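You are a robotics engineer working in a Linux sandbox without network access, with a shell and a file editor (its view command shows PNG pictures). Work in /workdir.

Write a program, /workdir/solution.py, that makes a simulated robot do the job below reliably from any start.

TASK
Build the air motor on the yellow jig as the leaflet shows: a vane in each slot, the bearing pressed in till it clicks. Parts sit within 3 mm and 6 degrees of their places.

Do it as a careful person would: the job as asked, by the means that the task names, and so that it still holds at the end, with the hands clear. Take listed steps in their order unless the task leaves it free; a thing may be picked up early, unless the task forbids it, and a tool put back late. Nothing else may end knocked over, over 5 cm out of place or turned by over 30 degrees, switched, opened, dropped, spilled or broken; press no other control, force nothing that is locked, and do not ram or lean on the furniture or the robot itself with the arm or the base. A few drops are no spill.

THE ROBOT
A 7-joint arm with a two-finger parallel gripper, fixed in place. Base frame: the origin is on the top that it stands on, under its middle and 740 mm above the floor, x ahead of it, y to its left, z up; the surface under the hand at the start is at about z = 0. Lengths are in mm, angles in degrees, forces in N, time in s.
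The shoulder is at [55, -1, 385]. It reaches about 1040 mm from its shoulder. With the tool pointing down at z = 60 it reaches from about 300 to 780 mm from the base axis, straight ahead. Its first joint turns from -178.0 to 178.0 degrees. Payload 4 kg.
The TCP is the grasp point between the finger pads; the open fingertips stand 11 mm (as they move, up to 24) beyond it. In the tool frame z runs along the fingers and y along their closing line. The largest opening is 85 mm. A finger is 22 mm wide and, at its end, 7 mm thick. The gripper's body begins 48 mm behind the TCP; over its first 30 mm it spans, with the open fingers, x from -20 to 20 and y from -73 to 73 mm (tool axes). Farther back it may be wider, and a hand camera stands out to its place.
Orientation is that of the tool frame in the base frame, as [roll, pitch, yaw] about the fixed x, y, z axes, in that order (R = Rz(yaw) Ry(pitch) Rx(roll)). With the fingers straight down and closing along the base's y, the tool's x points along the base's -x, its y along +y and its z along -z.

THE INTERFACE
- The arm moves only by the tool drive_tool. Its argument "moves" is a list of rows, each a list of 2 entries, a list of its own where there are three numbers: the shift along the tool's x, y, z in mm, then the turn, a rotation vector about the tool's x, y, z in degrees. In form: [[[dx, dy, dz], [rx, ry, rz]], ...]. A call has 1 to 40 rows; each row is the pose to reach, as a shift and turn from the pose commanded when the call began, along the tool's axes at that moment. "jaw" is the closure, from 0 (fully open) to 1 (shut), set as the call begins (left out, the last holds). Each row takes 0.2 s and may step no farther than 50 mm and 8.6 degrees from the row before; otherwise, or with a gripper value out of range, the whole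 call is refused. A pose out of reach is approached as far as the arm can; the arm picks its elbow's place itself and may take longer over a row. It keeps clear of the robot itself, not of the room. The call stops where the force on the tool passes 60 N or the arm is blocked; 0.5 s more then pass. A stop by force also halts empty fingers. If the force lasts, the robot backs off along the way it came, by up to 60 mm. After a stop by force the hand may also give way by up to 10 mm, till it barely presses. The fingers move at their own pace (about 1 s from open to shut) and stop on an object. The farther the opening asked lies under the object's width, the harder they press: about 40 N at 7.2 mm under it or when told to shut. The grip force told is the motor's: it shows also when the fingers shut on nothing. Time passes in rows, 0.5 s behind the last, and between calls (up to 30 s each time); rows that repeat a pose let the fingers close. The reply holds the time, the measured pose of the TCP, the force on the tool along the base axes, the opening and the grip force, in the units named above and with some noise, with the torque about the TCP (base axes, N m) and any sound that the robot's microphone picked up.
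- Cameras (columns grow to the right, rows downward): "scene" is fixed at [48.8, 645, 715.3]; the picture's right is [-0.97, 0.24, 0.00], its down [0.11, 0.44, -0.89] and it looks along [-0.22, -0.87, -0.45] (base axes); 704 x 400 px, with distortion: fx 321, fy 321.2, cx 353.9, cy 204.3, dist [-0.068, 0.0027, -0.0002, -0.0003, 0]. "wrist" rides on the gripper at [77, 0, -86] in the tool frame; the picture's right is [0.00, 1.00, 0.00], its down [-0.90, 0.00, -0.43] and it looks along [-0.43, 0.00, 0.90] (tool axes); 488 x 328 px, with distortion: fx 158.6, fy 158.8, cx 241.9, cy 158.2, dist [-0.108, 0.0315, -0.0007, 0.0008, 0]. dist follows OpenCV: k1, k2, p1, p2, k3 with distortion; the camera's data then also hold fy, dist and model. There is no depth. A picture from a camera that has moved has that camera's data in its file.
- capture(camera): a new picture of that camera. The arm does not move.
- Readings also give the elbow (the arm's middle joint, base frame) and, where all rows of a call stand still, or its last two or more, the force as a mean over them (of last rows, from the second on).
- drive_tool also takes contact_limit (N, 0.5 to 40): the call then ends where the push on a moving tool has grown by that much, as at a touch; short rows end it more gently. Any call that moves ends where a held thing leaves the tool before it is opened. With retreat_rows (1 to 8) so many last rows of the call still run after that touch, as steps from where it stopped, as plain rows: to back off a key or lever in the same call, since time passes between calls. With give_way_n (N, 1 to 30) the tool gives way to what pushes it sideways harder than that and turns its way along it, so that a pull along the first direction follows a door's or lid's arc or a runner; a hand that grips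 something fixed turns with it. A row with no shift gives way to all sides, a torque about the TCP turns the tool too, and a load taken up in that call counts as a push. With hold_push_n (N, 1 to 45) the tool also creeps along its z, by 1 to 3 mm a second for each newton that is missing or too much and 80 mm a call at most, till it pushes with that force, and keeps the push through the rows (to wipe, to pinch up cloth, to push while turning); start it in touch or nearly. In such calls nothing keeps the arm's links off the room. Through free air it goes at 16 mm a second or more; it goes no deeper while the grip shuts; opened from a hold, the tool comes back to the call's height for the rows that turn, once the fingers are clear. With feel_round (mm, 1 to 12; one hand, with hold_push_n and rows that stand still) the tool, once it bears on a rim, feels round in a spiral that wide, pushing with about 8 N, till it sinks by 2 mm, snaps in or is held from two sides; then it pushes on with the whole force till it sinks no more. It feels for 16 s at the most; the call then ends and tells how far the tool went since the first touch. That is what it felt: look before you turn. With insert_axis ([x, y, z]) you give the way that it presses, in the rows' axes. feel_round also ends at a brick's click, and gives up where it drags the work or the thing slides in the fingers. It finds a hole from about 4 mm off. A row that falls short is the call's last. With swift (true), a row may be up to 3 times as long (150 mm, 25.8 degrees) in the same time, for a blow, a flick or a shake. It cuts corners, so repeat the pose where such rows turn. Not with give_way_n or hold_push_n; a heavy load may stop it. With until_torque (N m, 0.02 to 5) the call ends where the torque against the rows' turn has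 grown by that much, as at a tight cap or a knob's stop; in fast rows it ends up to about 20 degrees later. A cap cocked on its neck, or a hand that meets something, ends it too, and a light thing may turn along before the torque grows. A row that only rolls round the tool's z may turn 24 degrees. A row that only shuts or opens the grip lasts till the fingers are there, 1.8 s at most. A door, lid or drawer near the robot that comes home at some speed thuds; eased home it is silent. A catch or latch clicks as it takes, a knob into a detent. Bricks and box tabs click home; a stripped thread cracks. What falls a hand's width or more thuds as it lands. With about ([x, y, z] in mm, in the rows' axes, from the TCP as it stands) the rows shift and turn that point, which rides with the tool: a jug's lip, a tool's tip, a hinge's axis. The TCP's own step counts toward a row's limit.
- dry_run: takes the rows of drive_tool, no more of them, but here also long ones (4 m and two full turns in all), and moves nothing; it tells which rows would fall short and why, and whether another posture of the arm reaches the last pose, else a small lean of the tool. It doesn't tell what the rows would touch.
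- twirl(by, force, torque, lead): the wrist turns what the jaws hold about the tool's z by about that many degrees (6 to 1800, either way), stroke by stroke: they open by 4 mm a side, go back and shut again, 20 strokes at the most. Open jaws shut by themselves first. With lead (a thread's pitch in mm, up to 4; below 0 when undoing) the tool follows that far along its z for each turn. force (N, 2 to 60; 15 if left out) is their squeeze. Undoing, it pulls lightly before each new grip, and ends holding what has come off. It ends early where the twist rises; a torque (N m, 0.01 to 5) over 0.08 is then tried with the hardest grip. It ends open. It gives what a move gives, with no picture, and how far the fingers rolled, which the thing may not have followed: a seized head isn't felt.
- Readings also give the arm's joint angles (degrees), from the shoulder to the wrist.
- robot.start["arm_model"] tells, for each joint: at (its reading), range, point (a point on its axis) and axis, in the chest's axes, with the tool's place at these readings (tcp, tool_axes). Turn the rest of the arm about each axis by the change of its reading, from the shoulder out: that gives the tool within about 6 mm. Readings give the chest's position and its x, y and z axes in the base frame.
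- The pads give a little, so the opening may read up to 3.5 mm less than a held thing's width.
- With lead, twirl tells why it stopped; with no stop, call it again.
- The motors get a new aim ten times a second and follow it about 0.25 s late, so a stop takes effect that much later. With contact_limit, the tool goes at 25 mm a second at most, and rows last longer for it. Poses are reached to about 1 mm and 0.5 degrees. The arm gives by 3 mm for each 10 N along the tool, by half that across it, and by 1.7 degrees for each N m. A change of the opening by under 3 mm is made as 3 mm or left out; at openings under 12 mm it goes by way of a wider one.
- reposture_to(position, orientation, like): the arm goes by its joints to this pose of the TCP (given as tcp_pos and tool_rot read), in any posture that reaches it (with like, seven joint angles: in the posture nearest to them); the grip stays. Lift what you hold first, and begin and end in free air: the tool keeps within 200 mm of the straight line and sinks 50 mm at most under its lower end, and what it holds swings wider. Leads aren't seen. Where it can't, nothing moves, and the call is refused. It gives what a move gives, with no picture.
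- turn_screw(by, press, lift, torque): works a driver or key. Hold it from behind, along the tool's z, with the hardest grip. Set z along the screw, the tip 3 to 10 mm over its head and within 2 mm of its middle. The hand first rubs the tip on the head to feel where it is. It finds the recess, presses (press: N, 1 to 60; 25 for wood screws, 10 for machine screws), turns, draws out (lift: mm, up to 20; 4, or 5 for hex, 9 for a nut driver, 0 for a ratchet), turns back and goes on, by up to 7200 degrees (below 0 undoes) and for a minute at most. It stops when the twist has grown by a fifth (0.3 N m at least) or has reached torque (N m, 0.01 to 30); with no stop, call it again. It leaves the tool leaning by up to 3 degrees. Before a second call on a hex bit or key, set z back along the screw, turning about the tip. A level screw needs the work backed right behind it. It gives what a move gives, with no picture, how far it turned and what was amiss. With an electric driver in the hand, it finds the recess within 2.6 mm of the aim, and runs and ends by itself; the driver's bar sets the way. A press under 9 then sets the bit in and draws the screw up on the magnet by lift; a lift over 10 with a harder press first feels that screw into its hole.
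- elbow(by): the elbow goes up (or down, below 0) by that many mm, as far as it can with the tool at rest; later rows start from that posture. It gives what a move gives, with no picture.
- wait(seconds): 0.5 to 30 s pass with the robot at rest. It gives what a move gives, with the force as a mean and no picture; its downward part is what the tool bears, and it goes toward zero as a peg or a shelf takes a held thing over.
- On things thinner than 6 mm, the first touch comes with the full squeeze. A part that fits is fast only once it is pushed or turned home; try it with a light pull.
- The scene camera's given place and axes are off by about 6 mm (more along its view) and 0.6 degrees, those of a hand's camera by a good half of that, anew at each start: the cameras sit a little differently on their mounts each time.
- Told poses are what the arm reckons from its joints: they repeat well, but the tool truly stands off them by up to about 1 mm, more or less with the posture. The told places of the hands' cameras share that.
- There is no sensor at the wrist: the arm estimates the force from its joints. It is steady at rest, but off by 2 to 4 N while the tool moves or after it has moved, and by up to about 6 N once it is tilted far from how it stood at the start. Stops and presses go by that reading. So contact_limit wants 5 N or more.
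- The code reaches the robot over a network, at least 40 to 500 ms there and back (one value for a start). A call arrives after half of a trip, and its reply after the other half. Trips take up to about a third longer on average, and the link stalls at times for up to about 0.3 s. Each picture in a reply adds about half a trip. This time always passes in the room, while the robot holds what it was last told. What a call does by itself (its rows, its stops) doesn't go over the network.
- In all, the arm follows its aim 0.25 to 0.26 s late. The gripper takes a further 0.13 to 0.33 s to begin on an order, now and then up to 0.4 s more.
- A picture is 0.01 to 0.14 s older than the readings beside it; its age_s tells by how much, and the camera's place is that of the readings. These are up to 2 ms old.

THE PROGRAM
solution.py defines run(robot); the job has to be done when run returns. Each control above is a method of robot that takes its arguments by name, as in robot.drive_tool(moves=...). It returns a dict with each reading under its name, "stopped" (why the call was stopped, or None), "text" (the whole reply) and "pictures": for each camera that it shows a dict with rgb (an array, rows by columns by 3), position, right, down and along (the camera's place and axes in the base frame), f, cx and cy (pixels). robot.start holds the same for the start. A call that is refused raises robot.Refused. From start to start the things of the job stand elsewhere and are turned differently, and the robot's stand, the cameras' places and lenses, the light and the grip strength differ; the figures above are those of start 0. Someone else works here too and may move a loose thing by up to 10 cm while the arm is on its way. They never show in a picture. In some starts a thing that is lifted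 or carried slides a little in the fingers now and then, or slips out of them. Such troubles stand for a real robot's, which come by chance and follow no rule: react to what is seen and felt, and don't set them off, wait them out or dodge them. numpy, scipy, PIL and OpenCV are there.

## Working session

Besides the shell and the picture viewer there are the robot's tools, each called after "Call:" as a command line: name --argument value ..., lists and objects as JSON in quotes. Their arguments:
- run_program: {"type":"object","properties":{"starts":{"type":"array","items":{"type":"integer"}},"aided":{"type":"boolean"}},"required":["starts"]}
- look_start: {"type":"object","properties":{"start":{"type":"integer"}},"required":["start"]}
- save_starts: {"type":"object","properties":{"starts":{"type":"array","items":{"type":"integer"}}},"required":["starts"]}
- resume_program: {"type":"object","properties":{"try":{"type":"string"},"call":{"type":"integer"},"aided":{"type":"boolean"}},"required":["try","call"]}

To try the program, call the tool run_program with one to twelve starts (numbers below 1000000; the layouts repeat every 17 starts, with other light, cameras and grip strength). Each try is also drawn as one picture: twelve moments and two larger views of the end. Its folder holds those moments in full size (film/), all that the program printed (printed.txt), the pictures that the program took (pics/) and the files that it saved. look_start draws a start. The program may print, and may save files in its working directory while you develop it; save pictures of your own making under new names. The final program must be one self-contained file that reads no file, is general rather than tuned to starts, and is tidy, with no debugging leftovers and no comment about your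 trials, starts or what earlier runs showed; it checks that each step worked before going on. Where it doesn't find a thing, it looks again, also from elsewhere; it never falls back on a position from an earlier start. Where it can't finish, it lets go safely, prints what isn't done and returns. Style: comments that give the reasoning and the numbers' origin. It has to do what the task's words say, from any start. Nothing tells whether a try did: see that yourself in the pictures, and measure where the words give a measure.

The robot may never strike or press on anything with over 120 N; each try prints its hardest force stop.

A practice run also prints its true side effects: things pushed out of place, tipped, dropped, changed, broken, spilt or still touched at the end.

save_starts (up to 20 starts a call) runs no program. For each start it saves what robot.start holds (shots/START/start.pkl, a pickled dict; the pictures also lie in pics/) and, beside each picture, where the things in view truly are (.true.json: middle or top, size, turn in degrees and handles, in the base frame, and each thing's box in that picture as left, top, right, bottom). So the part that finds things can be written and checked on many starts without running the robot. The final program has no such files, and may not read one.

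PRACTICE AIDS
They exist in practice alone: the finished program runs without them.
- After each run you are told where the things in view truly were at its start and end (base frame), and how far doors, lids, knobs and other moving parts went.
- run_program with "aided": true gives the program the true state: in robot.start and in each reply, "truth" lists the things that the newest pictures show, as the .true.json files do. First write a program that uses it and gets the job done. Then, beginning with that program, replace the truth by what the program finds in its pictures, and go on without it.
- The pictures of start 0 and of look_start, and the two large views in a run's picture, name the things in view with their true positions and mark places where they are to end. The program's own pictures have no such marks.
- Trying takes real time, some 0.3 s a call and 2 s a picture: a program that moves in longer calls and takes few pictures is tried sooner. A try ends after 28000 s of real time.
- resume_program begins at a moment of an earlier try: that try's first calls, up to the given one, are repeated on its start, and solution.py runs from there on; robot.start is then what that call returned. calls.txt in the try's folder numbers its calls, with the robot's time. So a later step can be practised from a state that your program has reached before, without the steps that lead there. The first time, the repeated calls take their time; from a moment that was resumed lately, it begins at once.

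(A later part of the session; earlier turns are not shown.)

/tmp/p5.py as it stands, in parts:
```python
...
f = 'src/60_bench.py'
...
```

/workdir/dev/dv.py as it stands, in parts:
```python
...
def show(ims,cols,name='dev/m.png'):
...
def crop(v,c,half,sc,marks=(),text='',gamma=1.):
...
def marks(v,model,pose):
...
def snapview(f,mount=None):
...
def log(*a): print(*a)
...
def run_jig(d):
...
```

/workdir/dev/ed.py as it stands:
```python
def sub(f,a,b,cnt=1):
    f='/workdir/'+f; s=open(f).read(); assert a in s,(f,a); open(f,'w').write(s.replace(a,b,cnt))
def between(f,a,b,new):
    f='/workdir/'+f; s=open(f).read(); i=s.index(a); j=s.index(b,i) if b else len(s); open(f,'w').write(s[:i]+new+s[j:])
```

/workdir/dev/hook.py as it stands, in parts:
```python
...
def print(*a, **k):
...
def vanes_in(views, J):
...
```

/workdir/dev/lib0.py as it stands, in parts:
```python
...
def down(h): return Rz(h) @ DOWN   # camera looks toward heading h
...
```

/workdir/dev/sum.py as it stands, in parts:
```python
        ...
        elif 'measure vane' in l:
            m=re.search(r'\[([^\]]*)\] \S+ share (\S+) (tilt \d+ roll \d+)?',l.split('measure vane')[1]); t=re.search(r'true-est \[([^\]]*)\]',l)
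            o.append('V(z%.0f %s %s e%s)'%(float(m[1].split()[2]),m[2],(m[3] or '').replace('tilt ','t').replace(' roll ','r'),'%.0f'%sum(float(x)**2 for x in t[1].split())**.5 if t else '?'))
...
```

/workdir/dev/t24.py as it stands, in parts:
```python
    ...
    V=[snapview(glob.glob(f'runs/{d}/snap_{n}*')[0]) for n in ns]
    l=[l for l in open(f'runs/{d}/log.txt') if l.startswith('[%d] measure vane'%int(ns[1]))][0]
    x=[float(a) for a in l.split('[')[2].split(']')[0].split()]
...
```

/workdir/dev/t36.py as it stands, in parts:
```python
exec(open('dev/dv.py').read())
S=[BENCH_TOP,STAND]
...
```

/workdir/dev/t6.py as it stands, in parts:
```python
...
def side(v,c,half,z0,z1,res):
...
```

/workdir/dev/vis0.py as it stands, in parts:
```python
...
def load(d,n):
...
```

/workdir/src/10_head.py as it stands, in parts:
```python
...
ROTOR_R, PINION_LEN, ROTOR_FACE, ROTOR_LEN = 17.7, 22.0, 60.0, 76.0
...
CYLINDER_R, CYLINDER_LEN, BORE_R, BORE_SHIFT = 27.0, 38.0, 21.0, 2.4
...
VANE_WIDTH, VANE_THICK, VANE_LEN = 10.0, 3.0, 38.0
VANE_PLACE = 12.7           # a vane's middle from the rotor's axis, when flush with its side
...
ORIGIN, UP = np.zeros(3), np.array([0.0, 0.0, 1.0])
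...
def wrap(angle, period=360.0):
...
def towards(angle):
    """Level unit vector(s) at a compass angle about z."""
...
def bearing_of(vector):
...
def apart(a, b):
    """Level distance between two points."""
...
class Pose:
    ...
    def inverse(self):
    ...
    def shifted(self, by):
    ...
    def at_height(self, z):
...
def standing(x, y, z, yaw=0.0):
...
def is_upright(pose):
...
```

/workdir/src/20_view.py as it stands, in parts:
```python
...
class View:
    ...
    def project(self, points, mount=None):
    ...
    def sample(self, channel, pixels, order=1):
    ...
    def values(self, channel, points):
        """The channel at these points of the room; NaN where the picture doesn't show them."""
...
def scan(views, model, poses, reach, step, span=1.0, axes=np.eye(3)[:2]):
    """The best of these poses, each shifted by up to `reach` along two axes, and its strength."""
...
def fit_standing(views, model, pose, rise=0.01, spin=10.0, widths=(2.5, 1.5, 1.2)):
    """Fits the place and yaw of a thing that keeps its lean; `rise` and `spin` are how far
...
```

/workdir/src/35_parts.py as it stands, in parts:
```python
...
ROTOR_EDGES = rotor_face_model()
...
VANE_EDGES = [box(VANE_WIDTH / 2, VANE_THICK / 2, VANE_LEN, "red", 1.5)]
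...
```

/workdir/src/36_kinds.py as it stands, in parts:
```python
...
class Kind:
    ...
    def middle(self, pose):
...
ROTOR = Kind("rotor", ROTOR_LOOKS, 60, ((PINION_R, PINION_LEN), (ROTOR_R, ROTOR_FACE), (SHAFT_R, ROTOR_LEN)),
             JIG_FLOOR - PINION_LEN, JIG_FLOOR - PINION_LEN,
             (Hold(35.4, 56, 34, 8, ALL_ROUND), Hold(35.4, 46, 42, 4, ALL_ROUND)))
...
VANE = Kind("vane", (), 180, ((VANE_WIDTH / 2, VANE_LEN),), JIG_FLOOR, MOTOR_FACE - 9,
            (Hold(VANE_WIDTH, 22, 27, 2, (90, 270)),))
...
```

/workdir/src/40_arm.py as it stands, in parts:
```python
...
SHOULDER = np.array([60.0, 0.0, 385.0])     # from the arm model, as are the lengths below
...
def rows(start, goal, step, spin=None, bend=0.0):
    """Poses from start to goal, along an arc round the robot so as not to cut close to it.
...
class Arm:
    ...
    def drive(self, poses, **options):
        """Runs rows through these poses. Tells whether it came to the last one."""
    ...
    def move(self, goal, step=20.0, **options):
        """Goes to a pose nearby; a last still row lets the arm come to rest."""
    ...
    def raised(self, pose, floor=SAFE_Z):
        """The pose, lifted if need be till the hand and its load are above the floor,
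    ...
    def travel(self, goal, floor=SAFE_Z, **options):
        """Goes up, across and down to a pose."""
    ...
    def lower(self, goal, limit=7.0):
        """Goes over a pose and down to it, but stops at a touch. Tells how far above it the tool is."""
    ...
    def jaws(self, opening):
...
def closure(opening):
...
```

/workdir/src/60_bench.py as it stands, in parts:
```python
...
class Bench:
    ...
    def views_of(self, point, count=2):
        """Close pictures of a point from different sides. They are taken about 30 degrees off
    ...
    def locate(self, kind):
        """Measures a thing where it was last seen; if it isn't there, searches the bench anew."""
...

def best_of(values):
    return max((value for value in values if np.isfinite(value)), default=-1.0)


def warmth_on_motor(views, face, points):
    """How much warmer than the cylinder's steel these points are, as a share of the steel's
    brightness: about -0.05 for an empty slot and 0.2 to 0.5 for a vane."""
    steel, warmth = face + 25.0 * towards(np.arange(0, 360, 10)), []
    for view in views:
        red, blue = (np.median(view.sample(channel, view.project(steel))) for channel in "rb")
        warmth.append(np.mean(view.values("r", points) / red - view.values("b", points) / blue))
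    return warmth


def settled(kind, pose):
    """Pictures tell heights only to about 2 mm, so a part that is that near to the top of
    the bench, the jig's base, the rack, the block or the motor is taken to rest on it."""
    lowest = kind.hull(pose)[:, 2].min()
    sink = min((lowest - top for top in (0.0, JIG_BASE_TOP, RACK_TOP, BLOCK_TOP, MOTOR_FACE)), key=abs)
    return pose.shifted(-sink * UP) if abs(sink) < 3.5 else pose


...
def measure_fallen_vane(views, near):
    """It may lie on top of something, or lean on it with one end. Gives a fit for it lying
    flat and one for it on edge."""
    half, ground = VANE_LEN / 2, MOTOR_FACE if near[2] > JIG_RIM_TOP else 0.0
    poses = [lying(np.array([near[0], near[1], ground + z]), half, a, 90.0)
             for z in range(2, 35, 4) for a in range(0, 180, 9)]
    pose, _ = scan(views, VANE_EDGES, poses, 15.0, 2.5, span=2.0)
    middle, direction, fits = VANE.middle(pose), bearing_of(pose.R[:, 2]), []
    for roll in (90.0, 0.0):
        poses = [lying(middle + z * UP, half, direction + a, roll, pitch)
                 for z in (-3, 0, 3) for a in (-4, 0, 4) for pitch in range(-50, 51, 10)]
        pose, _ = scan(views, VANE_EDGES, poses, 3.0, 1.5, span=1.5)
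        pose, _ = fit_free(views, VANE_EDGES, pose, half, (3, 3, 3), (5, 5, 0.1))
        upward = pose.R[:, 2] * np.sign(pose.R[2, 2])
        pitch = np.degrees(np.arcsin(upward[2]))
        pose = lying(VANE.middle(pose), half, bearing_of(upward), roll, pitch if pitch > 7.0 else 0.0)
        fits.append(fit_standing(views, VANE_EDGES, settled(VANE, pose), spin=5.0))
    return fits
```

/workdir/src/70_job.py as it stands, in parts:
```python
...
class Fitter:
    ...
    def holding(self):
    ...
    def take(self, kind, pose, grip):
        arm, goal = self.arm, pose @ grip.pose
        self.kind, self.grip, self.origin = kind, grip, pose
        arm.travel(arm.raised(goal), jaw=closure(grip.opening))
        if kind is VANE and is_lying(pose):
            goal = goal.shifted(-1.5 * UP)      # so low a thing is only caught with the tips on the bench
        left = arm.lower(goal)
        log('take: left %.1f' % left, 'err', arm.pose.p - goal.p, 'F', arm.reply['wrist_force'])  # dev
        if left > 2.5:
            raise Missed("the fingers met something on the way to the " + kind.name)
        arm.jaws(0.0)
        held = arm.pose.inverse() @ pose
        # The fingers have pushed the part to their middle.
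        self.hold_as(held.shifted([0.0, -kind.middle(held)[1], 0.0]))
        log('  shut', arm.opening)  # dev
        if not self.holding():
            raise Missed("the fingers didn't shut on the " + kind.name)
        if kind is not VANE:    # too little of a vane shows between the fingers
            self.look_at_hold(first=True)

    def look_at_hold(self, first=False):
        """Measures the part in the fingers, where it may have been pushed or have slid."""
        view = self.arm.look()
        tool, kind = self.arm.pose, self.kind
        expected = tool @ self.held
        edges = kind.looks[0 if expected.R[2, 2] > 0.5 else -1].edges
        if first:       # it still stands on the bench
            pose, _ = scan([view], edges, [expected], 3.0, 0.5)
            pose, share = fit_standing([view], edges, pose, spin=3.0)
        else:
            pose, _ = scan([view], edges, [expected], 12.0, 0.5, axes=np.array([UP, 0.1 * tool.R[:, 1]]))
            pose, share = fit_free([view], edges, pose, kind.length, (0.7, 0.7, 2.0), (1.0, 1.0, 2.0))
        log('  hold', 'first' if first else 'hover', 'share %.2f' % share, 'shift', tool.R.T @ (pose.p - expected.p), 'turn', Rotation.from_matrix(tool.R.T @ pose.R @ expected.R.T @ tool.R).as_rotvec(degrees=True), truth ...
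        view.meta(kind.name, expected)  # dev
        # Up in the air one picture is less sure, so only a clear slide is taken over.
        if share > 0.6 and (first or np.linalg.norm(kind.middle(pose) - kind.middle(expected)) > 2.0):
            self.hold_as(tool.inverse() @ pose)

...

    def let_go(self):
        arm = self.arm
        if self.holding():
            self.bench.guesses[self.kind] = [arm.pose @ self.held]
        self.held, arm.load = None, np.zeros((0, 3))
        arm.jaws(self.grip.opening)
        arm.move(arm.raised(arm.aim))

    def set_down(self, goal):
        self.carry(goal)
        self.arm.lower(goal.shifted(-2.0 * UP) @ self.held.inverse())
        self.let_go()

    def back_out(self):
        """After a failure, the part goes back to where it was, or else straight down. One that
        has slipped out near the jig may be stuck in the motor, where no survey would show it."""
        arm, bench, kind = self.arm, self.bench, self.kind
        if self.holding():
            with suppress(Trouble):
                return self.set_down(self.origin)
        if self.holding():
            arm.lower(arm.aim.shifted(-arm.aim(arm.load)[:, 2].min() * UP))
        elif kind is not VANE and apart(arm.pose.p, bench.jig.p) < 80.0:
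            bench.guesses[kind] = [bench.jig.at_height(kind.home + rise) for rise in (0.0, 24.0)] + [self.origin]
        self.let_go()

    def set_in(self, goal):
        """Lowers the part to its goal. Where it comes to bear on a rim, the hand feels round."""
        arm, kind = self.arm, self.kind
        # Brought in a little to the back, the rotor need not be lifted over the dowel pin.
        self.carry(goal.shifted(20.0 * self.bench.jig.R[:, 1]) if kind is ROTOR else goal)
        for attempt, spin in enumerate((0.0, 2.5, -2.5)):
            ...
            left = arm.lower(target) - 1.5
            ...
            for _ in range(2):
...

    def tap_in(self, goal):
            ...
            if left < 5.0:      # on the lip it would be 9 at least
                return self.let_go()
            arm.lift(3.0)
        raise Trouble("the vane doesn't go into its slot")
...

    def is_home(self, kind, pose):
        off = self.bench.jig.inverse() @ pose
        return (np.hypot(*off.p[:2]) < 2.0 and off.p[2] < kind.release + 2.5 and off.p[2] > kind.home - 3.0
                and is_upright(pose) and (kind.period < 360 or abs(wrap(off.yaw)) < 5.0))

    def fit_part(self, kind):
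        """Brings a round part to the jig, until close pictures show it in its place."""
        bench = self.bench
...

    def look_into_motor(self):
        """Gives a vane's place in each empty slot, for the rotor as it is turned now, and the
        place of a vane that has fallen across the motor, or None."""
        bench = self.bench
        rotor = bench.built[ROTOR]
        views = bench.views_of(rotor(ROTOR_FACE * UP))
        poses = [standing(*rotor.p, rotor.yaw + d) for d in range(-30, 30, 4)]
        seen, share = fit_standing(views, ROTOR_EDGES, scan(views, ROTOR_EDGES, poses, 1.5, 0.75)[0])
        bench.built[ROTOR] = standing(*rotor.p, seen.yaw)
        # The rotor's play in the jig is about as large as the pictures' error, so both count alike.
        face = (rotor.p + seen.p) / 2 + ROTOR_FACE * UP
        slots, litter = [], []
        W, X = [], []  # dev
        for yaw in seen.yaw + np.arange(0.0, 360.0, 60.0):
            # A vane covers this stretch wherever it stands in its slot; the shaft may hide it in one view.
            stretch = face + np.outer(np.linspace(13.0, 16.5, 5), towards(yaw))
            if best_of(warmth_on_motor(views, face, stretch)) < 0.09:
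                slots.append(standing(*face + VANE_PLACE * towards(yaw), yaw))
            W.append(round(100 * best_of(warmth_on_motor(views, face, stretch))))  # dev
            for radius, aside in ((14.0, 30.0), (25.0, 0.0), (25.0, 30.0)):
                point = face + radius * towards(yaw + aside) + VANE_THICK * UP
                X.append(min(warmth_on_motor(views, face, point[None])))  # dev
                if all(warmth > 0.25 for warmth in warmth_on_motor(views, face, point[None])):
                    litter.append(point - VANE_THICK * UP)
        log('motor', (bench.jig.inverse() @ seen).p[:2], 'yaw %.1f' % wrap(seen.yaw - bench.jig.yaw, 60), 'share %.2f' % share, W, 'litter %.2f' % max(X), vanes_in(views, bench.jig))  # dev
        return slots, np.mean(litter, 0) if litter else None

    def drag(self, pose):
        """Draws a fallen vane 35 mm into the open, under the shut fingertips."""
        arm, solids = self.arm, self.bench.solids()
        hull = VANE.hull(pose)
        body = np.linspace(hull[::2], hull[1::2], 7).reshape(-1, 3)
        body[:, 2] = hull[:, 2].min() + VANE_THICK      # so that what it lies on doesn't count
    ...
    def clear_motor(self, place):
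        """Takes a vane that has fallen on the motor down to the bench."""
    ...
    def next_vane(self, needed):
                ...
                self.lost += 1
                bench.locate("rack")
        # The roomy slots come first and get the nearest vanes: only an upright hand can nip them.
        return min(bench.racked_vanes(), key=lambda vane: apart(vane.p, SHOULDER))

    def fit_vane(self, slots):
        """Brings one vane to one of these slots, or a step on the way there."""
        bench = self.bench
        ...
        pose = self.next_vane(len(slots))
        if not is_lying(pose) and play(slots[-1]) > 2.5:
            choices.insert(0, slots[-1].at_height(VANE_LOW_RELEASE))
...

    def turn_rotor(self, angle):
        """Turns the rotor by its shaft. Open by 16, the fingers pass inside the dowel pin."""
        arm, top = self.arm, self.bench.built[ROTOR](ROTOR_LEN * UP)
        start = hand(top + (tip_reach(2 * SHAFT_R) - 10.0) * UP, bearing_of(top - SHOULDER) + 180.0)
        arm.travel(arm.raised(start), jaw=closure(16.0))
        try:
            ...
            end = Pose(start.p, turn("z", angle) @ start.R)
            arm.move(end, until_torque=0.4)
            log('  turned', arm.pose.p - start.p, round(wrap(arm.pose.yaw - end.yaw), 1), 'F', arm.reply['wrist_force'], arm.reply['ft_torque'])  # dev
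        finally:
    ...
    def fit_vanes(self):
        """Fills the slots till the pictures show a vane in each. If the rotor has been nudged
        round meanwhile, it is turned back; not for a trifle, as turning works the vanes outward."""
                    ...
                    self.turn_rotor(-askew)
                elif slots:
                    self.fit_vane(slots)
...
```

```bash
cd /workdir && for f in $(grep -lE "\] turn -?[0-9]" runs/*/log.txt); do echo $f; grep -E "\] (turn -?[0-9]|motor)" $f | grep -B1 -A1 "] turn" | sed 's/share.*|//' | cut -c1-130 | head -14; done | head -70; cat dev/e11.py; cat dev/e8.py | head -30
```

```text
runs/025_start1/log.txt
[40] motor [-0.2 -0.5] yaw -1.4  V 239:12.4 296:13.6
[40] turn 121 w 9.7 err [-0.  -0.2  0. ] F [1.7, -0.1, -0.1] [-0.08, 0.24, 0.06]
[42] motor [-0.1 -0.6] yaw -2.9  V 57:18.4 355:14.9
--
[52] motor [-0.3 -0.1] yaw -3.1  V 60:18.7 234:13.2 296:13.6 358:15.6
[52] turn 123 w 9.7 err [-0.  -0.6  0.1] F [0.6, -0.2, 1.3] [-0.07, 0.01, 0.18]
[54] motor [-0.2 -0.9] yaw -9.5  V 48:16.0 109:17.9 171:15.8 350:15.0
--
[64] motor [ 0.3 -0.8] yaw -9.0  V 48:16.0 109:17.9 171:15.8 229:13.0 291:13.0 350:15.0
[64] turn 9 w 9.7 err [-0.6 -0.5 -0.6] F [2.0, 0.7, -0.3] [0.05, 0.25, 0.17]
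[66] motor [ 0.3 -0.5] yaw -0.4  V 58:16.5 119:17.7 178:14.9 242:13.6 300:13.3 358:14.1
runs/025_start3/log.txt
[40] motor [-0.3 -0.4] yaw -0.1  V 237:13.0 298:12.5
[40] turn 120 w 9.6 err [ 0.   0.1 -0.2] F [0.1, 0.1, 0.4] [-0.08, -0.02, -0.01]
[42] motor [-0.3 -0.2] yaw -7.7  V 53:15.0 352:15.1
--
[52] motor [-0.1 -0.2] yaw -5.0  V 53:15.0 234:13.6 292:13.0 352:15.1
[52] turn 125 w 9.6 err [-0.1  0.   0.3] F [-0.4, 0.5, 0.4] [0.06, -0.17, 0.0]
[54] motor [ 0.1 -0.7] yaw -3.9  V 56:14.4 115:18.8 176:17.0 356:14.0
--
[64] motor [0.7 0.3] yaw -3.9  V 56:14.4 115:18.8 172:16.1 234:13.6 296:13.4 356:15.0
[64] turn 4 w 9.6 err [ 0.2 -0.2  0.8] F [-0.4, 1.6, 0.2] [-0.22, -0.01, 0.02]
[66] motor [ 0.1 -0.3] yaw -0.3  V 0:15.0 59:13.9 119:18.4 180:16.0 240:13.9 298:12.5
runs/030_start6/log.txt
[64] motor [-0.2  0.2] yaw -4.7  V 295:14.9
[64] turn 5 w 9.6 err [-0.4  0.5 -0.5] F [-1.4, -0.6, -0.3] [0.06, -0.41, 0.25]
[66] motor [0.1 0.2] yaw 0.1  V 302:14.3
def run(robot):
    a = Arm(robot)
    def s(tag):
        r = a.reply; log(tag, 't', r['clock'], np.array(r['joint angles']), np.array(r['elbow']), 'p', a.pose.p, 'err', a.pose.p - a.aim.p, r['tool_rot'], r.get('stopped'))
    s('start'); log(list(a.reply.keys()))
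    a.lift(60); s('lift')
    a.note(robot.elbow(by=400)); s('elbow'); log(a.reply['text'])
    a.lift(10); s('lift')
    a.lift(100); s('lift')
    g = hand(a.aim.p, bearing_of(a.aim.p - SHOULDER) + 180)
    az = bearing_of(a.aim.p - SHOULDER)
    a.note(robot.reposture_to(position=g.p.tolist(), orientation=Rotation.from_matrix(g.R).as_euler('xyz', degrees=True).tolist(), like=[az, 30, 0, 90, 0, 60, 0])); a.aim = g
    s('repost'); log(a.reply['text'])
    a.lift(-10); s('lift')
    a.travel(hand(a.aim.p - 100 * UP, az + 180 + 120)); s('tw')
    a.travel(hand(a.aim.p, az + 180 - 120)); s('tw')
    a.note(robot.elbow(by=400)); s('elbow'); log(a.reply['text'])
    a.lift(10); s('lift')
    a.note(robot.elbow(by=400)); s('elbow'); log(a.reply['text'])
def vanes(v, R):
    C=R.inverse()
    return sorted((round(bearing_of(C(t['centre'])))%360,round(apart(t['centre'],R.p),1),t['centre'][2],t['tilt']) for t in v.truth if t['name']=='fibre vane' and apart(t['centre'],R.p)<60)
def run(robot):
    a = Arm(robot); f = Fitter(a); b = f.bench; f.fit_part(ROTOR); rack = b.locate('rack'); J = b.jig
    h0 = bearing_of(J.p-SHOULDER)+180
    for k,(yaw,depth) in enumerate([(0,5),(60,5),(120,8),(180,8),(240,5),(300,5)]):
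        R = b.built[ROTOR]
        pose = rack @ RACK_SLOTS[k]
        slot = min((R @ standing(*(13*towards(y)), y) for y in range(0,360,60)), key=lambda s: abs(wrap(s.yaw-J.yaw-yaw))).at_height(43+depth if yaw<200 else 56+depth)
        opts = [(strain(pose@g)+strain(s@g), g, s) for s,off in ((slot,6.5),(slot@standing(0,0,0,180),-6.5)) for h in (0,180) for g in [hand([off,0,38-depth+tip_reach(3)],h)]]
        c, G, goal = min(opts, key=lambda o:o[0])
        if not np.isfinite(c): continue
        g = pose @ G
        a.load = np.zeros((0,3)); a.travel(a.raised(g), jaw=closure(16)); a.lower(g); a.jaws(0); w = a.opening
        held = a.pose.inverse() @ pose; held = held.shifted([0,-held(19*UP)[1],0]); a.load = held(corners((-5,-5,0),(5,5,38)))
        t = goal @ held.inverse(); a.travel(a.raised(t)); v = a.look(f'hover{k}'); v.meta('vane', a.pose @ held); log('  ', truth(v, VANE, a.pose @ held))
        for dx in ((0,0),(.7,.8),(.7,-.8),(0,1.6),(0,-1.6)):
            tt = t.shifted(slot.R[:,:2] @ dx); a.move(tt.at_height(a.aim.p[2])); left = a.lower(tt)
            if left < 3: break
            log('   left', left); a.lift(3)
        e = slot.inverse() @ a.pose @ held
        log(k, (yaw,depth), 'dx', dx, 'left %.1f' % left, 'err rad/tang/z', e.p, 'F', slot.R.T @ a.reply['wrist_force'], 'w', w, a.opening, a.reply['grasp_force'])
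        a.jaws(13); a.load = np.zeros((0,3)); a.lift(25); a.travel(hand(J([0,0,125]), h0), jaw=0); v = a.look(f'm{k}'); log('  ->', vanes(v, J), [t['yaw'] for t in v.truth if t['name']=='slotted rotor'])
        f.empty_slots()
    a.jaws(0); log('empty', a.opening, a.reply['grasp_force'])
```

```bash
cd /workdir && cat > dev/t37.py <<'EOF'
exec(open('dev/dv.py').read())
out=[]
for d in sorted(glob.glob('runs/025_*')+glob.glob('runs/030_*')+glob.glob('runs/028_start[136]')+glob.glob('runs/028_start1[58]')):
    J=run_jig(d); F={int(f.split('snap_')[1][:3]):f for f in glob.glob(d+'/snap_[0-9]*.pkl')}
    for l in open(d+'/log.txt'):
        if '] motor' not in l or '| V' not in l or not l.split('| V')[1].strip(): continue
        n=int(l[1:l.index(']')]); V=[snapview(F[n-1]),snapview(F[n])]
        m=re.search(r'motor \[([^\]]*)\] yaw (\S+)',l); xy=list(map(float,m[1].split()))
        seen=J@standing(*xy,20,float(m[2]))
        for a,r in re.findall(r'(\d+):([\d.]+)(?![\d.]*@)',l.split('| V')[1]):
            yaw=seen.yaw+60*round((int(a)-float(m[2]))/60)
            face=seen(ROTOR_FACE*UP); R=np.arange(6,25.1,.5)
            prof=np.array([warmth_on_motor(V,face,(face+x*towards(yaw))[None]) for x in R])
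            out.append((d,n,int(a),float(r),prof,V if float(r)>15.5 else None,face,yaw))
pickle.dump([o[:5] for o in out],open('dev/prof.pkl','wb'))
print(len(out))
seen=set(); ims=[]
for d,n,a,r,prof,V,face,yaw in out:
    k=(d,round(a/60),r)
    if k in seen or (r<14.5 and len(seen)%5): seen.add(k); continue
    seen.add(k)
    if a<200: print(d[5:],n,a,r,' '.join('%2.0f'%(100*x) for x in np.nanmax(prof,1)[::2]))
    if V and len(ims)<12: ims+=[crop(v,v.project(face),32,5,[v.project(face+np.outer([7.7,17.7],towards(yaw)))],r) for v in V]
show(ims,4)
EOF
python3 dev/t37.py 2>&1 | grep -v Warn
```

```text
284
025_start1 42 57 18.4 -4 -4 -2  1  3  5  6  7 19 31 38 44 44 43 42 40 37 29 17  6
025_start1 47 60 18.7 -0 -1 -1  1  3  4  4  5 13 26 36 38 40 41 41 41 38 29 18  8
025_start1 54 48 16.0  1 -0 -0  1  5 11 20 26 32 37 38 40 40 41 37 28 17  6  1 -1
025_start1 54 109 17.9 -1 -2 -2 -2 -2 -1  3 10 18 25 30 33 34 35 33 28 22 15 10  6
025_start1 54 171 15.8  2  1  1  2  8 18 28 34 36 37 36 36 34 27 19  9  4  2  2  1
025_start1 66 58 16.5 -2 -2 -1  1  2  8 19 27 34 38 42 42 41 41 36 28 18  7  2 -1
025_start1 66 119 17.7  0 -2 -3 -3 -2  1  8 16 24 30 33 35 34 33 31 26 19 11  4  2
025_start1 66 178 14.9 -1 -2 -2  1  9 20 28 34 37 34 33 33 31 26 17  8  0 -2 -3  4
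025_start3 42 53 15.0 -1 -4 -2  4 14 25 37 45 49 52 57 57 56 51 39 25 14 12  9  7
025_start3 54 115 18.8 -3 -4 -2  1  1  3  4 12 28 43 52 57 61 59 55 50 40 27 12  5
025_start3 54 176 17.0  1 -0 -0 -0  5 18 38 50 54 53 50 45 40 37 29 21 12  5  1 -0
025_start3 64 172 16.1  2  0 -1 -1  5 16 28 37 42 43 42 39 40 42 46 39 23 10  2 -1
025_start3 66 0 15.0  4 -1  3 13 27 39 48 53 53 51 49 46 40 27 10  1 -3 -4 -2  8
025_start3 66 119 18.4 -1 -4 -4 -2 -1  1  5 12 30 44 53 56 52 49 45 39 31 22 10  2
025_start3 66 180 16.0  0 -1 -1 -0  4 19 35 47 53 54 54 54 52 44 31 22 13  4  1 -1
028_start1 45 1 14.9 -0 -0  4 12 24 36 40 41 42 42 40 40 38 31 21 13  7  5  5  5
028_start1 55 123 13.2  2  1  4 15 27 32 33 33 33 33 32 29 23 16 11  7  3  0  1  3
028_start15 47 118 13.3  1  3  6 13 20 28 33 35 33 34 32 28 21 11  5  3  1  0 -0  3
028_start18 35 117 12.6 -2  0  7 16 25 31 35 36 36 35 32 27 23 19 15 11  5 -1 -3 -2
028_start3 62 0 13.0  9 10 22 37 47 53 56 58 57 54 49 40 25 14  6  2 -0 -1  0  6
028_start6 52 181 14.9  3  3  6 15 21 26 30 33 35 36 35 32 28 21 13  5  1 -1 -2 -1
030_start1 34 61 17.7 -5 -6 -7 -5 -3 -0  9 26 40 50 51 53 56 58 59 45 25  8  2  2
030_start1 45 123 13.3 -3  1 11 25 40 48 51 48 46 44 40 34 27 19 10  5  1  0  2  6
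030_start19 34 118 13.3 -1 -4 -1  6 16 24 28 30 32 34 37 36 30 21 12  6  3  1  1  2
030_start4 44 2 12.0  2  2 10 22 34 39 43 44 46 48 44 38 30 22 17 12 10  9  9 10
030_start4 52 180 13.5  4  5 17 30 38 42 46 48 49 50 45 40 29 14  6  3  1 -0 -1  1
030_start6 70 56 12.4 -2  3 12 23 31 37 42 42 42 40 39 36 32 24 13  5  0 -1 -1  4
030_start9 35 117 12.4 -5  2 15 30 45 53 56 57 58 60 58 48 33 16  7  4  1  2  3  6
```

View /workdir/dev/m.png

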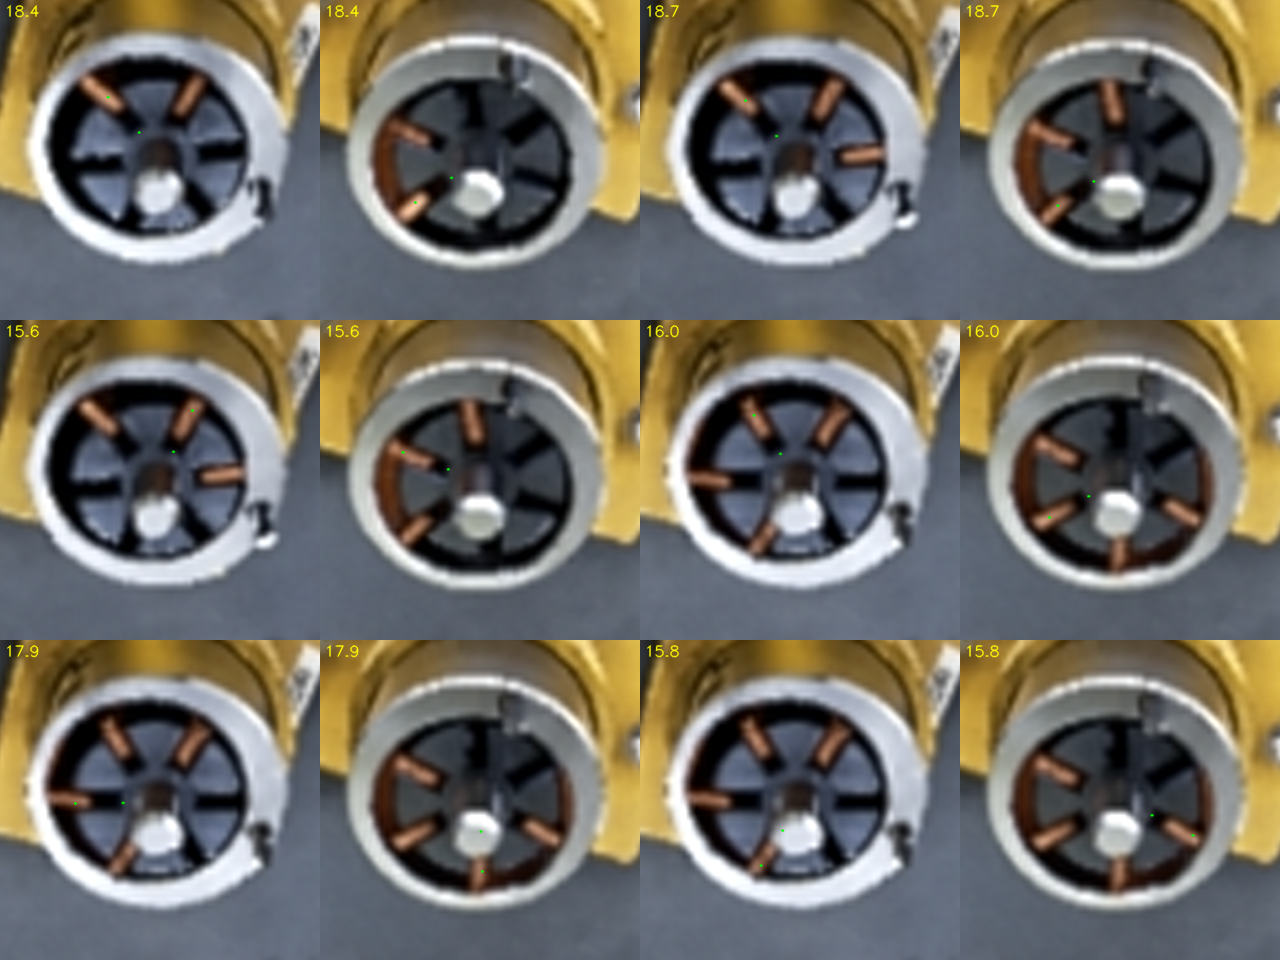

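```bash
cd /workdir && cat > dev/t38.py <<'EOF'
import pickle,numpy as np
P=pickle.load(open('dev/prof.pkl','rb')); R=np.arange(6,25.1,.5)
for name,f in dict(maxc=lambda p:np.fmax(p[:,0],p[:,1]), mean=lambda p:np.nanmean(p,1)).items():
  for mode in ('centroid','half'):
    E=[]
    for d,n,a,r,prof in P:
        p=f(prof); w=np.maximum(p-.5*p.max(),0) if mode=='centroid' else 1.*(p>.5*p.max())
        E.append((r,(w*R).sum()/w.sum(),a))
    E=np.array(E); m=E[:,2]<200; e=(E[:,1]-E[:,0])[m]
    print(name,mode,'bias %.2f sd %.2f'%(e.mean(),e.std()),'range',e.min().round(1),e.max().round(1),'| max est for true<14:',E[m&(E[:,0]<14),1].max().round(1),'min est for true>15.7:',E[m&(E[:,0]>15.7),1].min().round(1), 'mean est true<14 %.2f'%E[m&(E[:,0]<14),1].mean())
EOF
python3 dev/t38.py; grep -h "RES\|->" runs/01[6-9]*/log.txt runs/02[0-4]*/log.txt 2>/dev/null | grep -- "->" | cut -c1-200 | awk 'length>120' | head
```

```text
maxc centroid bias 0.77 sd 0.73 range -1.7 3.2 | max est for true<14: 16.5 min est for true>15.7: 15.3 mean est true<14 13.79
maxc half bias 0.75 sd 0.70 range -1.2 2.8 | max est for true<14: 15.8 min est for true>15.7: 15.8 mean est true<14 13.79
mean centroid bias 1.12 sd 0.86 range -0.7 3.5 | max est for true<14: 16.6 min est for true>15.7: 15.7 mean est true<14 14.20
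mean half bias 0.95 sd 0.74 range -0.8 3.1 | max est for true<14: 16.0 min est for true>15.7: 15.8 mean est true<14 14.02
[6]   -> [(0, 13.0, 61.0, 0), (59, 12.9, 61.0, 0), (120, 17.6, 61.0, 0), (180, 14.0, 61.0, 0), (239, 13.1, 61.0, 0), (296, 12.8, 61.0, 0)]
[42]   -> [(57, 12.2, 61.0, 0), (116, 12.1, 61.0, 0), (182, 15.2, 61.0, 0), (240, 13.6, 61.0, 0), (355, 13.8, 61.0, 0)] [13.0]
[46]   -> [(57, 12.2, 61.0, 0), (116, 12.1, 61.0, 0), (182, 15.2, 61.0, 0), (240, 13.6, 61.0, 0), (298, 14.2, 61.0, 0), (355, 13.8, 61.0, 0)] [13.0]
```

```bash
cd /workdir && cat > dev/t38.py <<'EOF'
import pickle,numpy as np
P=pickle.load(open('dev/prof.pkl','rb')); R=np.arange(6,25.1,.5)
def inner(p,k): return R[np.argmax(p>k*p.max())]+5
def cent(p,k): w=p>k*p.max(); return R[w].mean()
for name,f in dict(i5=lambda p:inner(p,.5),i4=lambda p:inner(p,.4),i33=lambda p:inner(p,.33),i25=lambda p:inner(p,.25),c5=lambda p:cent(p,.5),c6=lambda p:cent(p,.6)).items():
    E=np.array([(r,f(np.fmax(prof[:,0],prof[:,1])),a) for d,n,a,r,prof in P])
    m=(E[:,2]<150)&(E[:,2]>30); e=(E[:,1]-E[:,0])[m]
    print(name,'bias %.2f sd %.2f'%(e.mean(),e.std()),'range',e.min().round(1),e.max().round(1),'| est for true<14:',np.sort(E[m&(E[:,0]<14),1])[-6:].round(1),'est for true>15.7:',np.sort(E[m&(E[:,0]>15.7),1])[:4].round(1), 'mean est true<14 %.2f'%E[m&(E[:,0]<14),1].mean())
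EOF
python3 dev/t38.py
```

```text
i5 bias 1.36 sd 0.57 range -0.3 3.2 | est for true<14: [15.5 15.5 15.5 15.5 16.  16.5] est for true>15.7: [17.  17.  17.5 17.5] mean est true<14 14.35
i4 bias 0.96 sd 0.56 range -0.8 2.7 | est for true<14: [15.  15.  15.  15.  15.5 16. ] est for true>15.7: [16.5 16.5 17.  17. ] mean est true<14 13.96
i33 bias 0.74 sd 0.57 range -0.8 2.4 | est for true<14: [15.  15.  15.  15.  15.5 15.5] est for true>15.7: [16.  16.  16.5 17. ] mean est true<14 13.76
i25 bias 0.40 sd 0.56 range -1.3 1.9 | est for true<14: [14.5 14.5 14.5 14.5 15.  15. ] est for true>15.7: [15.5 15.5 16.  16.5] mean est true<14 13.41
c5 bias 0.92 sd 0.64 range -0.8 2.8 | est for true<14: [15.2 15.2 15.5 15.5 15.8 15.8] est for true>15.7: [16.5 16.8 17.  17. ] mean est true<14 13.98
c6 bias 0.91 sd 0.63 range -0.8 2.7 | est for true<14: [15.  15.2 15.2 15.5 15.8 16. ] est for true>15.7: [16.5 16.8 17.  17. ] mean est true<14 13.96
```

```bash
cd /workdir && cat > /tmp/p3.py <<'EOF'
exec(open('dev/ed.py').read())
J='src/70_job.py'; B='src/60_bench.py'
sub(J,'''        if kind is not VANE:    # too little of a vane shows between the fingers
''','''        if kind is not VANE and is_upright(pose):       # of others too little shows between the fingers
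''')
sub(J,'''        edges = kind.looks[0 if expected.R[2, 2] > 0.5 else -1].edges
''','''        edges = kind.looks[0].edges
''')
between(J,'''    def let_go(self):''','''    def set_down(self''','''    def let_go(self):
        """Opens and rises, and notes where to look for the part. Near the jig it may have
        dropped home or stuck in the motor, where no survey would show it."""
        arm, bench, kind = self.arm, self.bench, self.kind
        bench.guesses[kind] = [arm.pose @ self.held if self.holding() else self.origin]
        if kind is not VANE and self.held is not None and apart(arm.pose.p, bench.jig.p) < 80.0:
            bench.guesses[kind][:0] = [bench.jig.at_height(kind.home + rise) for rise in (0.0, 24.0)]
        self.held, arm.load = None, np.zeros((0, 3))
        arm.jaws(self.grip.opening)
        arm.move(arm.raised(arm.aim))

''')
between(J,'''    def back_out(self):''','''    def set_in(self''','''    def back_out(self):
        """After a failure, a part that is still held goes back to where it was, or else straight down."""
        arm = self.arm
        if self.holding():
            with suppress(Trouble):
                return self.set_down(self.origin)
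        if self.holding():
            arm.lower(arm.aim.shifted(-arm.aim(arm.load)[:, 2].min() * UP))
        self.let_go()

''')
sub(J,'''                self.let_go()
                self.bench.guesses[kind] = [goal.at_height(kind.home)]
                return
''','''                return self.let_go()
''')
between(J,'''    def is_home(self''','''    def fit_part(self''','''    def is_home(self, kind, pose):
        """A part gets this far down only with the pin and the shaft through their holes,
        so its height tells more than its turn, which the pin's end makes hard to see."""
        return (is_upright(pose) and apart(pose.p, self.bench.jig.p) < 3.5
                and kind.home - 3.5 < pose.p[2] < kind.release + 2.5)

''')
between(J,'''    def look_into_motor(self):''','''    def drag(self''','''    def look_into_motor(self):
        """Gives a vane's place in each empty slot, for the rotor as it is turned now; each filled
        slot's direction with how far its vane has strayed outward; and the place of a vane
        that has fallen across the motor, or None."""
        bench = self.bench
        rotor = bench.built[ROTOR]
        views = bench.views_of(rotor(ROTOR_FACE * UP))
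        poses = [standing(*rotor.p, rotor.yaw + d) for d in range(-30, 30, 4)]
        seen, share = fit_standing(views, ROTOR_EDGES, scan(views, ROTOR_EDGES, poses, 1.5, 0.75)[0])
        bench.built[ROTOR] = standing(*rotor.p, seen.yaw)
        # The rotor's play in the jig is about as large as the pictures' error, so both count alike.
        face = (rotor.p + seen.p) / 2 + ROTOR_FACE * UP
        slots, strays, spots, radii = [], [], [], np.arange(6.0, 24.0, 0.5)
        W = []  # dev
        for yaw in seen.yaw + np.arange(0.0, 360.0, 60.0):
            # The shaft may hide part of a slot in one view, so the warmer view counts.
            warmth = warmth_on_motor(views, face, face + np.outer(radii, towards(yaw))).max(0)
            if warmth[(radii >= 13.0) & (radii <= 16.5)].mean() < 0.1:     # any vane covers this stretch
                slots.append(standing(*face + VANE_PLACE * towards(yaw), yaw))
            else:       # blurred, a vane's colour begins 4.5 short of its middle
                strays.append((yaw, radii[np.argmax(warmth > warmth.max() / 4)] + 4.5 - VANE_PLACE))
            W.append(round(100 * warmth[(radii >= 13.0) & (radii <= 16.5)].mean()))  # dev
            spots += [face + 14.0 * towards(yaw + 30.0), *face + 25.0 * towards(np.array([yaw, yaw + 30.0]))]
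        litter = np.array(spots)[warmth_on_motor(views, face, spots + VANE_THICK * UP).min(0) > 0.25]
        log('motor', (bench.jig.inverse() @ seen).p[:2], 'yaw %.1f' % wrap(seen.yaw - bench.jig.yaw, 60), 'share %.2f' % share, W, 'litter', len(litter), ['%d:%.1f' % ((y - bench.jig.yaw) % 360, s + VANE_PLACE) for y, s in strays], vanes_in(views, bench.jig))  # dev
        return slots, strays, litter.mean(0) if len(litter) else None

    def play(self, yaw):
        """How far the bore lets a vane stray outward in a slot that points this way."""
        return BORE_R + BORE_SHIFT * towards(yaw) @ self.bench.jig.R[:, 1] - VANE_PLACE - VANE_WIDTH / 2

''')
sub(J,'''        bench.locate("rack")

        def play(slot):     # how far the bore lets a vane stray outward from its place
            return BORE_R + BORE_SHIFT * slot.R[:, 0] @ bench.jig.R[:, 1] - VANE_PLACE - VANE_WIDTH / 2
        slots = sorted(slots, key=play)
''','''        bench.locate("rack")
        slots = sorted(slots, key=lambda slot: self.play(slot.yaw))
''')
sub(J,"and play(slots[-1]) > 2.5:","and self.play(slots[-1].yaw) > 2.5:")
sub(J,'''    def turn_rotor(self, angle):''','''    def tucking_turn(self, strays):
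        """A vane that has bounced outward can't be gripped again, but the bore pushes it back in
        when the rotor takes it to the narrow side. The others creep outward meanwhile, by up to
        1 in 25 degrees. Gives the turn that does most for the worst vane, if that gains 1 mm."""
        def worst(angle):
            return max((min(stray + abs(angle) / 25.0, self.play(yaw + angle)) for yaw, stray in strays), default=0.0)
        return min(range(-180, 181, 60), key=lambda angle: worst(angle) + (angle != 0))

    def turn_rotor(self, angle):''')
sub(J,"bearing_of(top - SHOULDER) + 180.0)\n        arm.travel(arm.raised(start), jaw=closure(16.0))","bearing_of(top - SHOULDER) + 180.0 - angle / 2)\n        arm.travel(arm.raised(start), jaw=closure(16.0))")
sub(J,"            arm.move(end, until_torque=0.4)\n","            arm.drive(rows(start, end, 20.0, angle) + [end], until_torque=0.4)\n")
between(J,'''        """Fills the slots till''','''                elif slots:''','''        """Fills the slots till the pictures show a vane in each, and in its place. If the rotor has
        been nudged round meanwhile, it is turned back; but not for a trifle, as vanes creep then."""
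        bench = self.bench
        for _ in range(40):
            try:
                slots, strays, litter = self.look_into_motor()
                askew = wrap(bench.built[ROTOR].yaw - bench.jig.yaw, 60.0)
                tuck = self.tucking_turn(strays)
                if litter is not None and self.clear_motor(litter):
                    continue
                if tuck or abs(askew) > 4.0:
                    self.turn_rotor(tuck - askew)
''')
between(B,'''def best_of(values):''','''def settled(''','''def warmth_on_motor(views, face, points):
    """For each view, how much warmer than the cylinder's steel these points are, as a share of
    the steel's brightness: about -0.05 for an empty slot, 0.2 to 0.5 for a vane, 0 if hidden."""
    steel, warmth = face + 25.0 * towards(np.arange(0, 360, 10)), []
    for view in views:
        red, blue = (np.median(view.sample(channel, view.project(steel))) for channel in "rb")
        warmth.append(view.values("r", points) / red - view.values("b", points) / blue)
    return np.nan_to_num(warmth)


''')
sub(B,"for z in (-3, 0, 3) for a in (-4, 0, 4)","for z in (-6, -3, 0, 3) for a in (-4, 0, 4)")
EOF
python3 /tmp/p3.py && cat > dev/t39.py <<'EOF'
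exec(open('dev/dv.py').read())
# all logged fallen-vane measurements, again
from multiprocessing import Pool
C=[]
for d in sorted(glob.glob('runs/02[5-9]_*')+glob.glob('runs/03*')):
    if not os.path.exists(d+'/log.txt'): continue
    F={int(f.split('snap_')[1][:3]):f for f in glob.glob(d+'/snap_[0-9]*.pkl')}; k=0
    for l in open(d+'/log.txt'):
        if '] measure vane' not in l: continue
        n=int(l[1:l.index(']')]); m=re.search(r'vane \[([^\]]*)\] \S+ share (\S+)',l); t=re.search(r'true-est \[([^\]]*)\]',l)
        if not t: continue
        p=np.array(m[1].split(),float); e=np.array(t[1].split(),float)
        if np.linalg.norm(e)<12 and 'tilt 0' not in l.split('|')[1] and k<4: k+=1; C.append((d,[F[n-2],F[n-1],F[n]],p+e,e,float(m[2])))
def go(c):
    d,fs,true,e,s=c; V=[snapview(f) for f in fs]
    pose,share=max(measure_fallen_vane(V,true+[3,-3,0]),key=lambda f:f[1])
    return '%s z%.0f old %.1f %.2f new %.1f %.2f'%(d[5:],true[2],np.linalg.norm(e),s,np.linalg.norm(true-VANE.middle(pose)),share), np.linalg.norm(e),np.linalg.norm(true-VANE.middle(pose)),share
R=Pool(2).map(go,C)
print(len(R),'old bad',sum(r[1]>2.5 for r in R),'new bad',sum(r[2]>2.5 for r in R),'low share',sum(r[3]<.58 for r in R))
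for r in R:
    if r[1]>2.5 or r[2]>2.5 or r[3]<.6: print(r[0])
EOF
time python3 dev/t39.py
```

```text
7 old bad 1 new bad 4 low share 3
028_start17 z25 old 1.0 1.04 new 23.3 0.47
028_start17 z25 old 2.3 0.95 new 18.5 0.34
028_start17 z25 old 1.1 0.97 new 22.4 0.27
030_start6 z5 old 1.1 0.58 new 1.1 0.58
030_start6 z5 old 4.8 0.76 new 3.8 0.77
real	0m7.497s
user	0m9.760s
sys	0m0.192s
```

```bash
cd /workdir && cat > dev/t40.py <<'EOF'
exec(open('dev/dv.py').read())
d='runs/030_start6'; F={int(f.split('snap_')[1][:3]):f for f in glob.glob(d+'/snap_[0-9]*.pkl')}; ims=[]
for n in (55,62):
    V=[snapview(F[k]) for k in (n-2,n-1,n)]
    t=[t for t in V[-1].truth if t['name']=='fibre vane' and t['tilt']>60][0]; print(t)
    fits=measure_fallen_vane(V,np.array(t['centre'])+[3,-3,0])
    for p,s in fits: print(VANE.middle(p).round(1),round(s,2),round(bearing_of(p.R[:,2])))
    p=fits[1][0]; q=p.shifted(t['centre']-VANE.middle(p)); print('at truth',fit_standing(V,VANE_EDGES,q,spin=5.)[1], VANE.middle(fit_standing(V,VANE_EDGES,q,spin=5.)[0]))
    for P in (p,q): ims+=[crop(v,v.project(np.array(t['centre'])),26,4.5,marks(v,VANE_EDGES,P)) for v in V]
show(ims,6)
EOF
python3 dev/t40.py
```

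```text
{'name': 'fibre vane', 'centre': [476.0, -57.0, 5.0], 'size': [10.0, 3.0, 38.0], 'yaw': -137.0, 'tilt': 90, 'foot_top_z': [0.0, 10.0]}
[473.1 -54.6   1.5] 0.48 -48
[474.9 -57.    5. ] 0.58 -48
at truth 0.6011904761904762 [474.8735305  -57.00717278   5.00025341]
{'name': 'fibre vane', 'centre': [534.0, 10.0, 5.0], 'size': [10.0, 3.0, 38.0], 'yaw': 14.0, 'tilt': 90, 'foot_top_z': [0.0, 10.0]}
[533.3  11.5   9.5] 0.33 -87
[533.3  11.3   8.5] 0.77 106
at truth 0.6785714285714286 [533.04470483  11.05247782   5.00054089]
```

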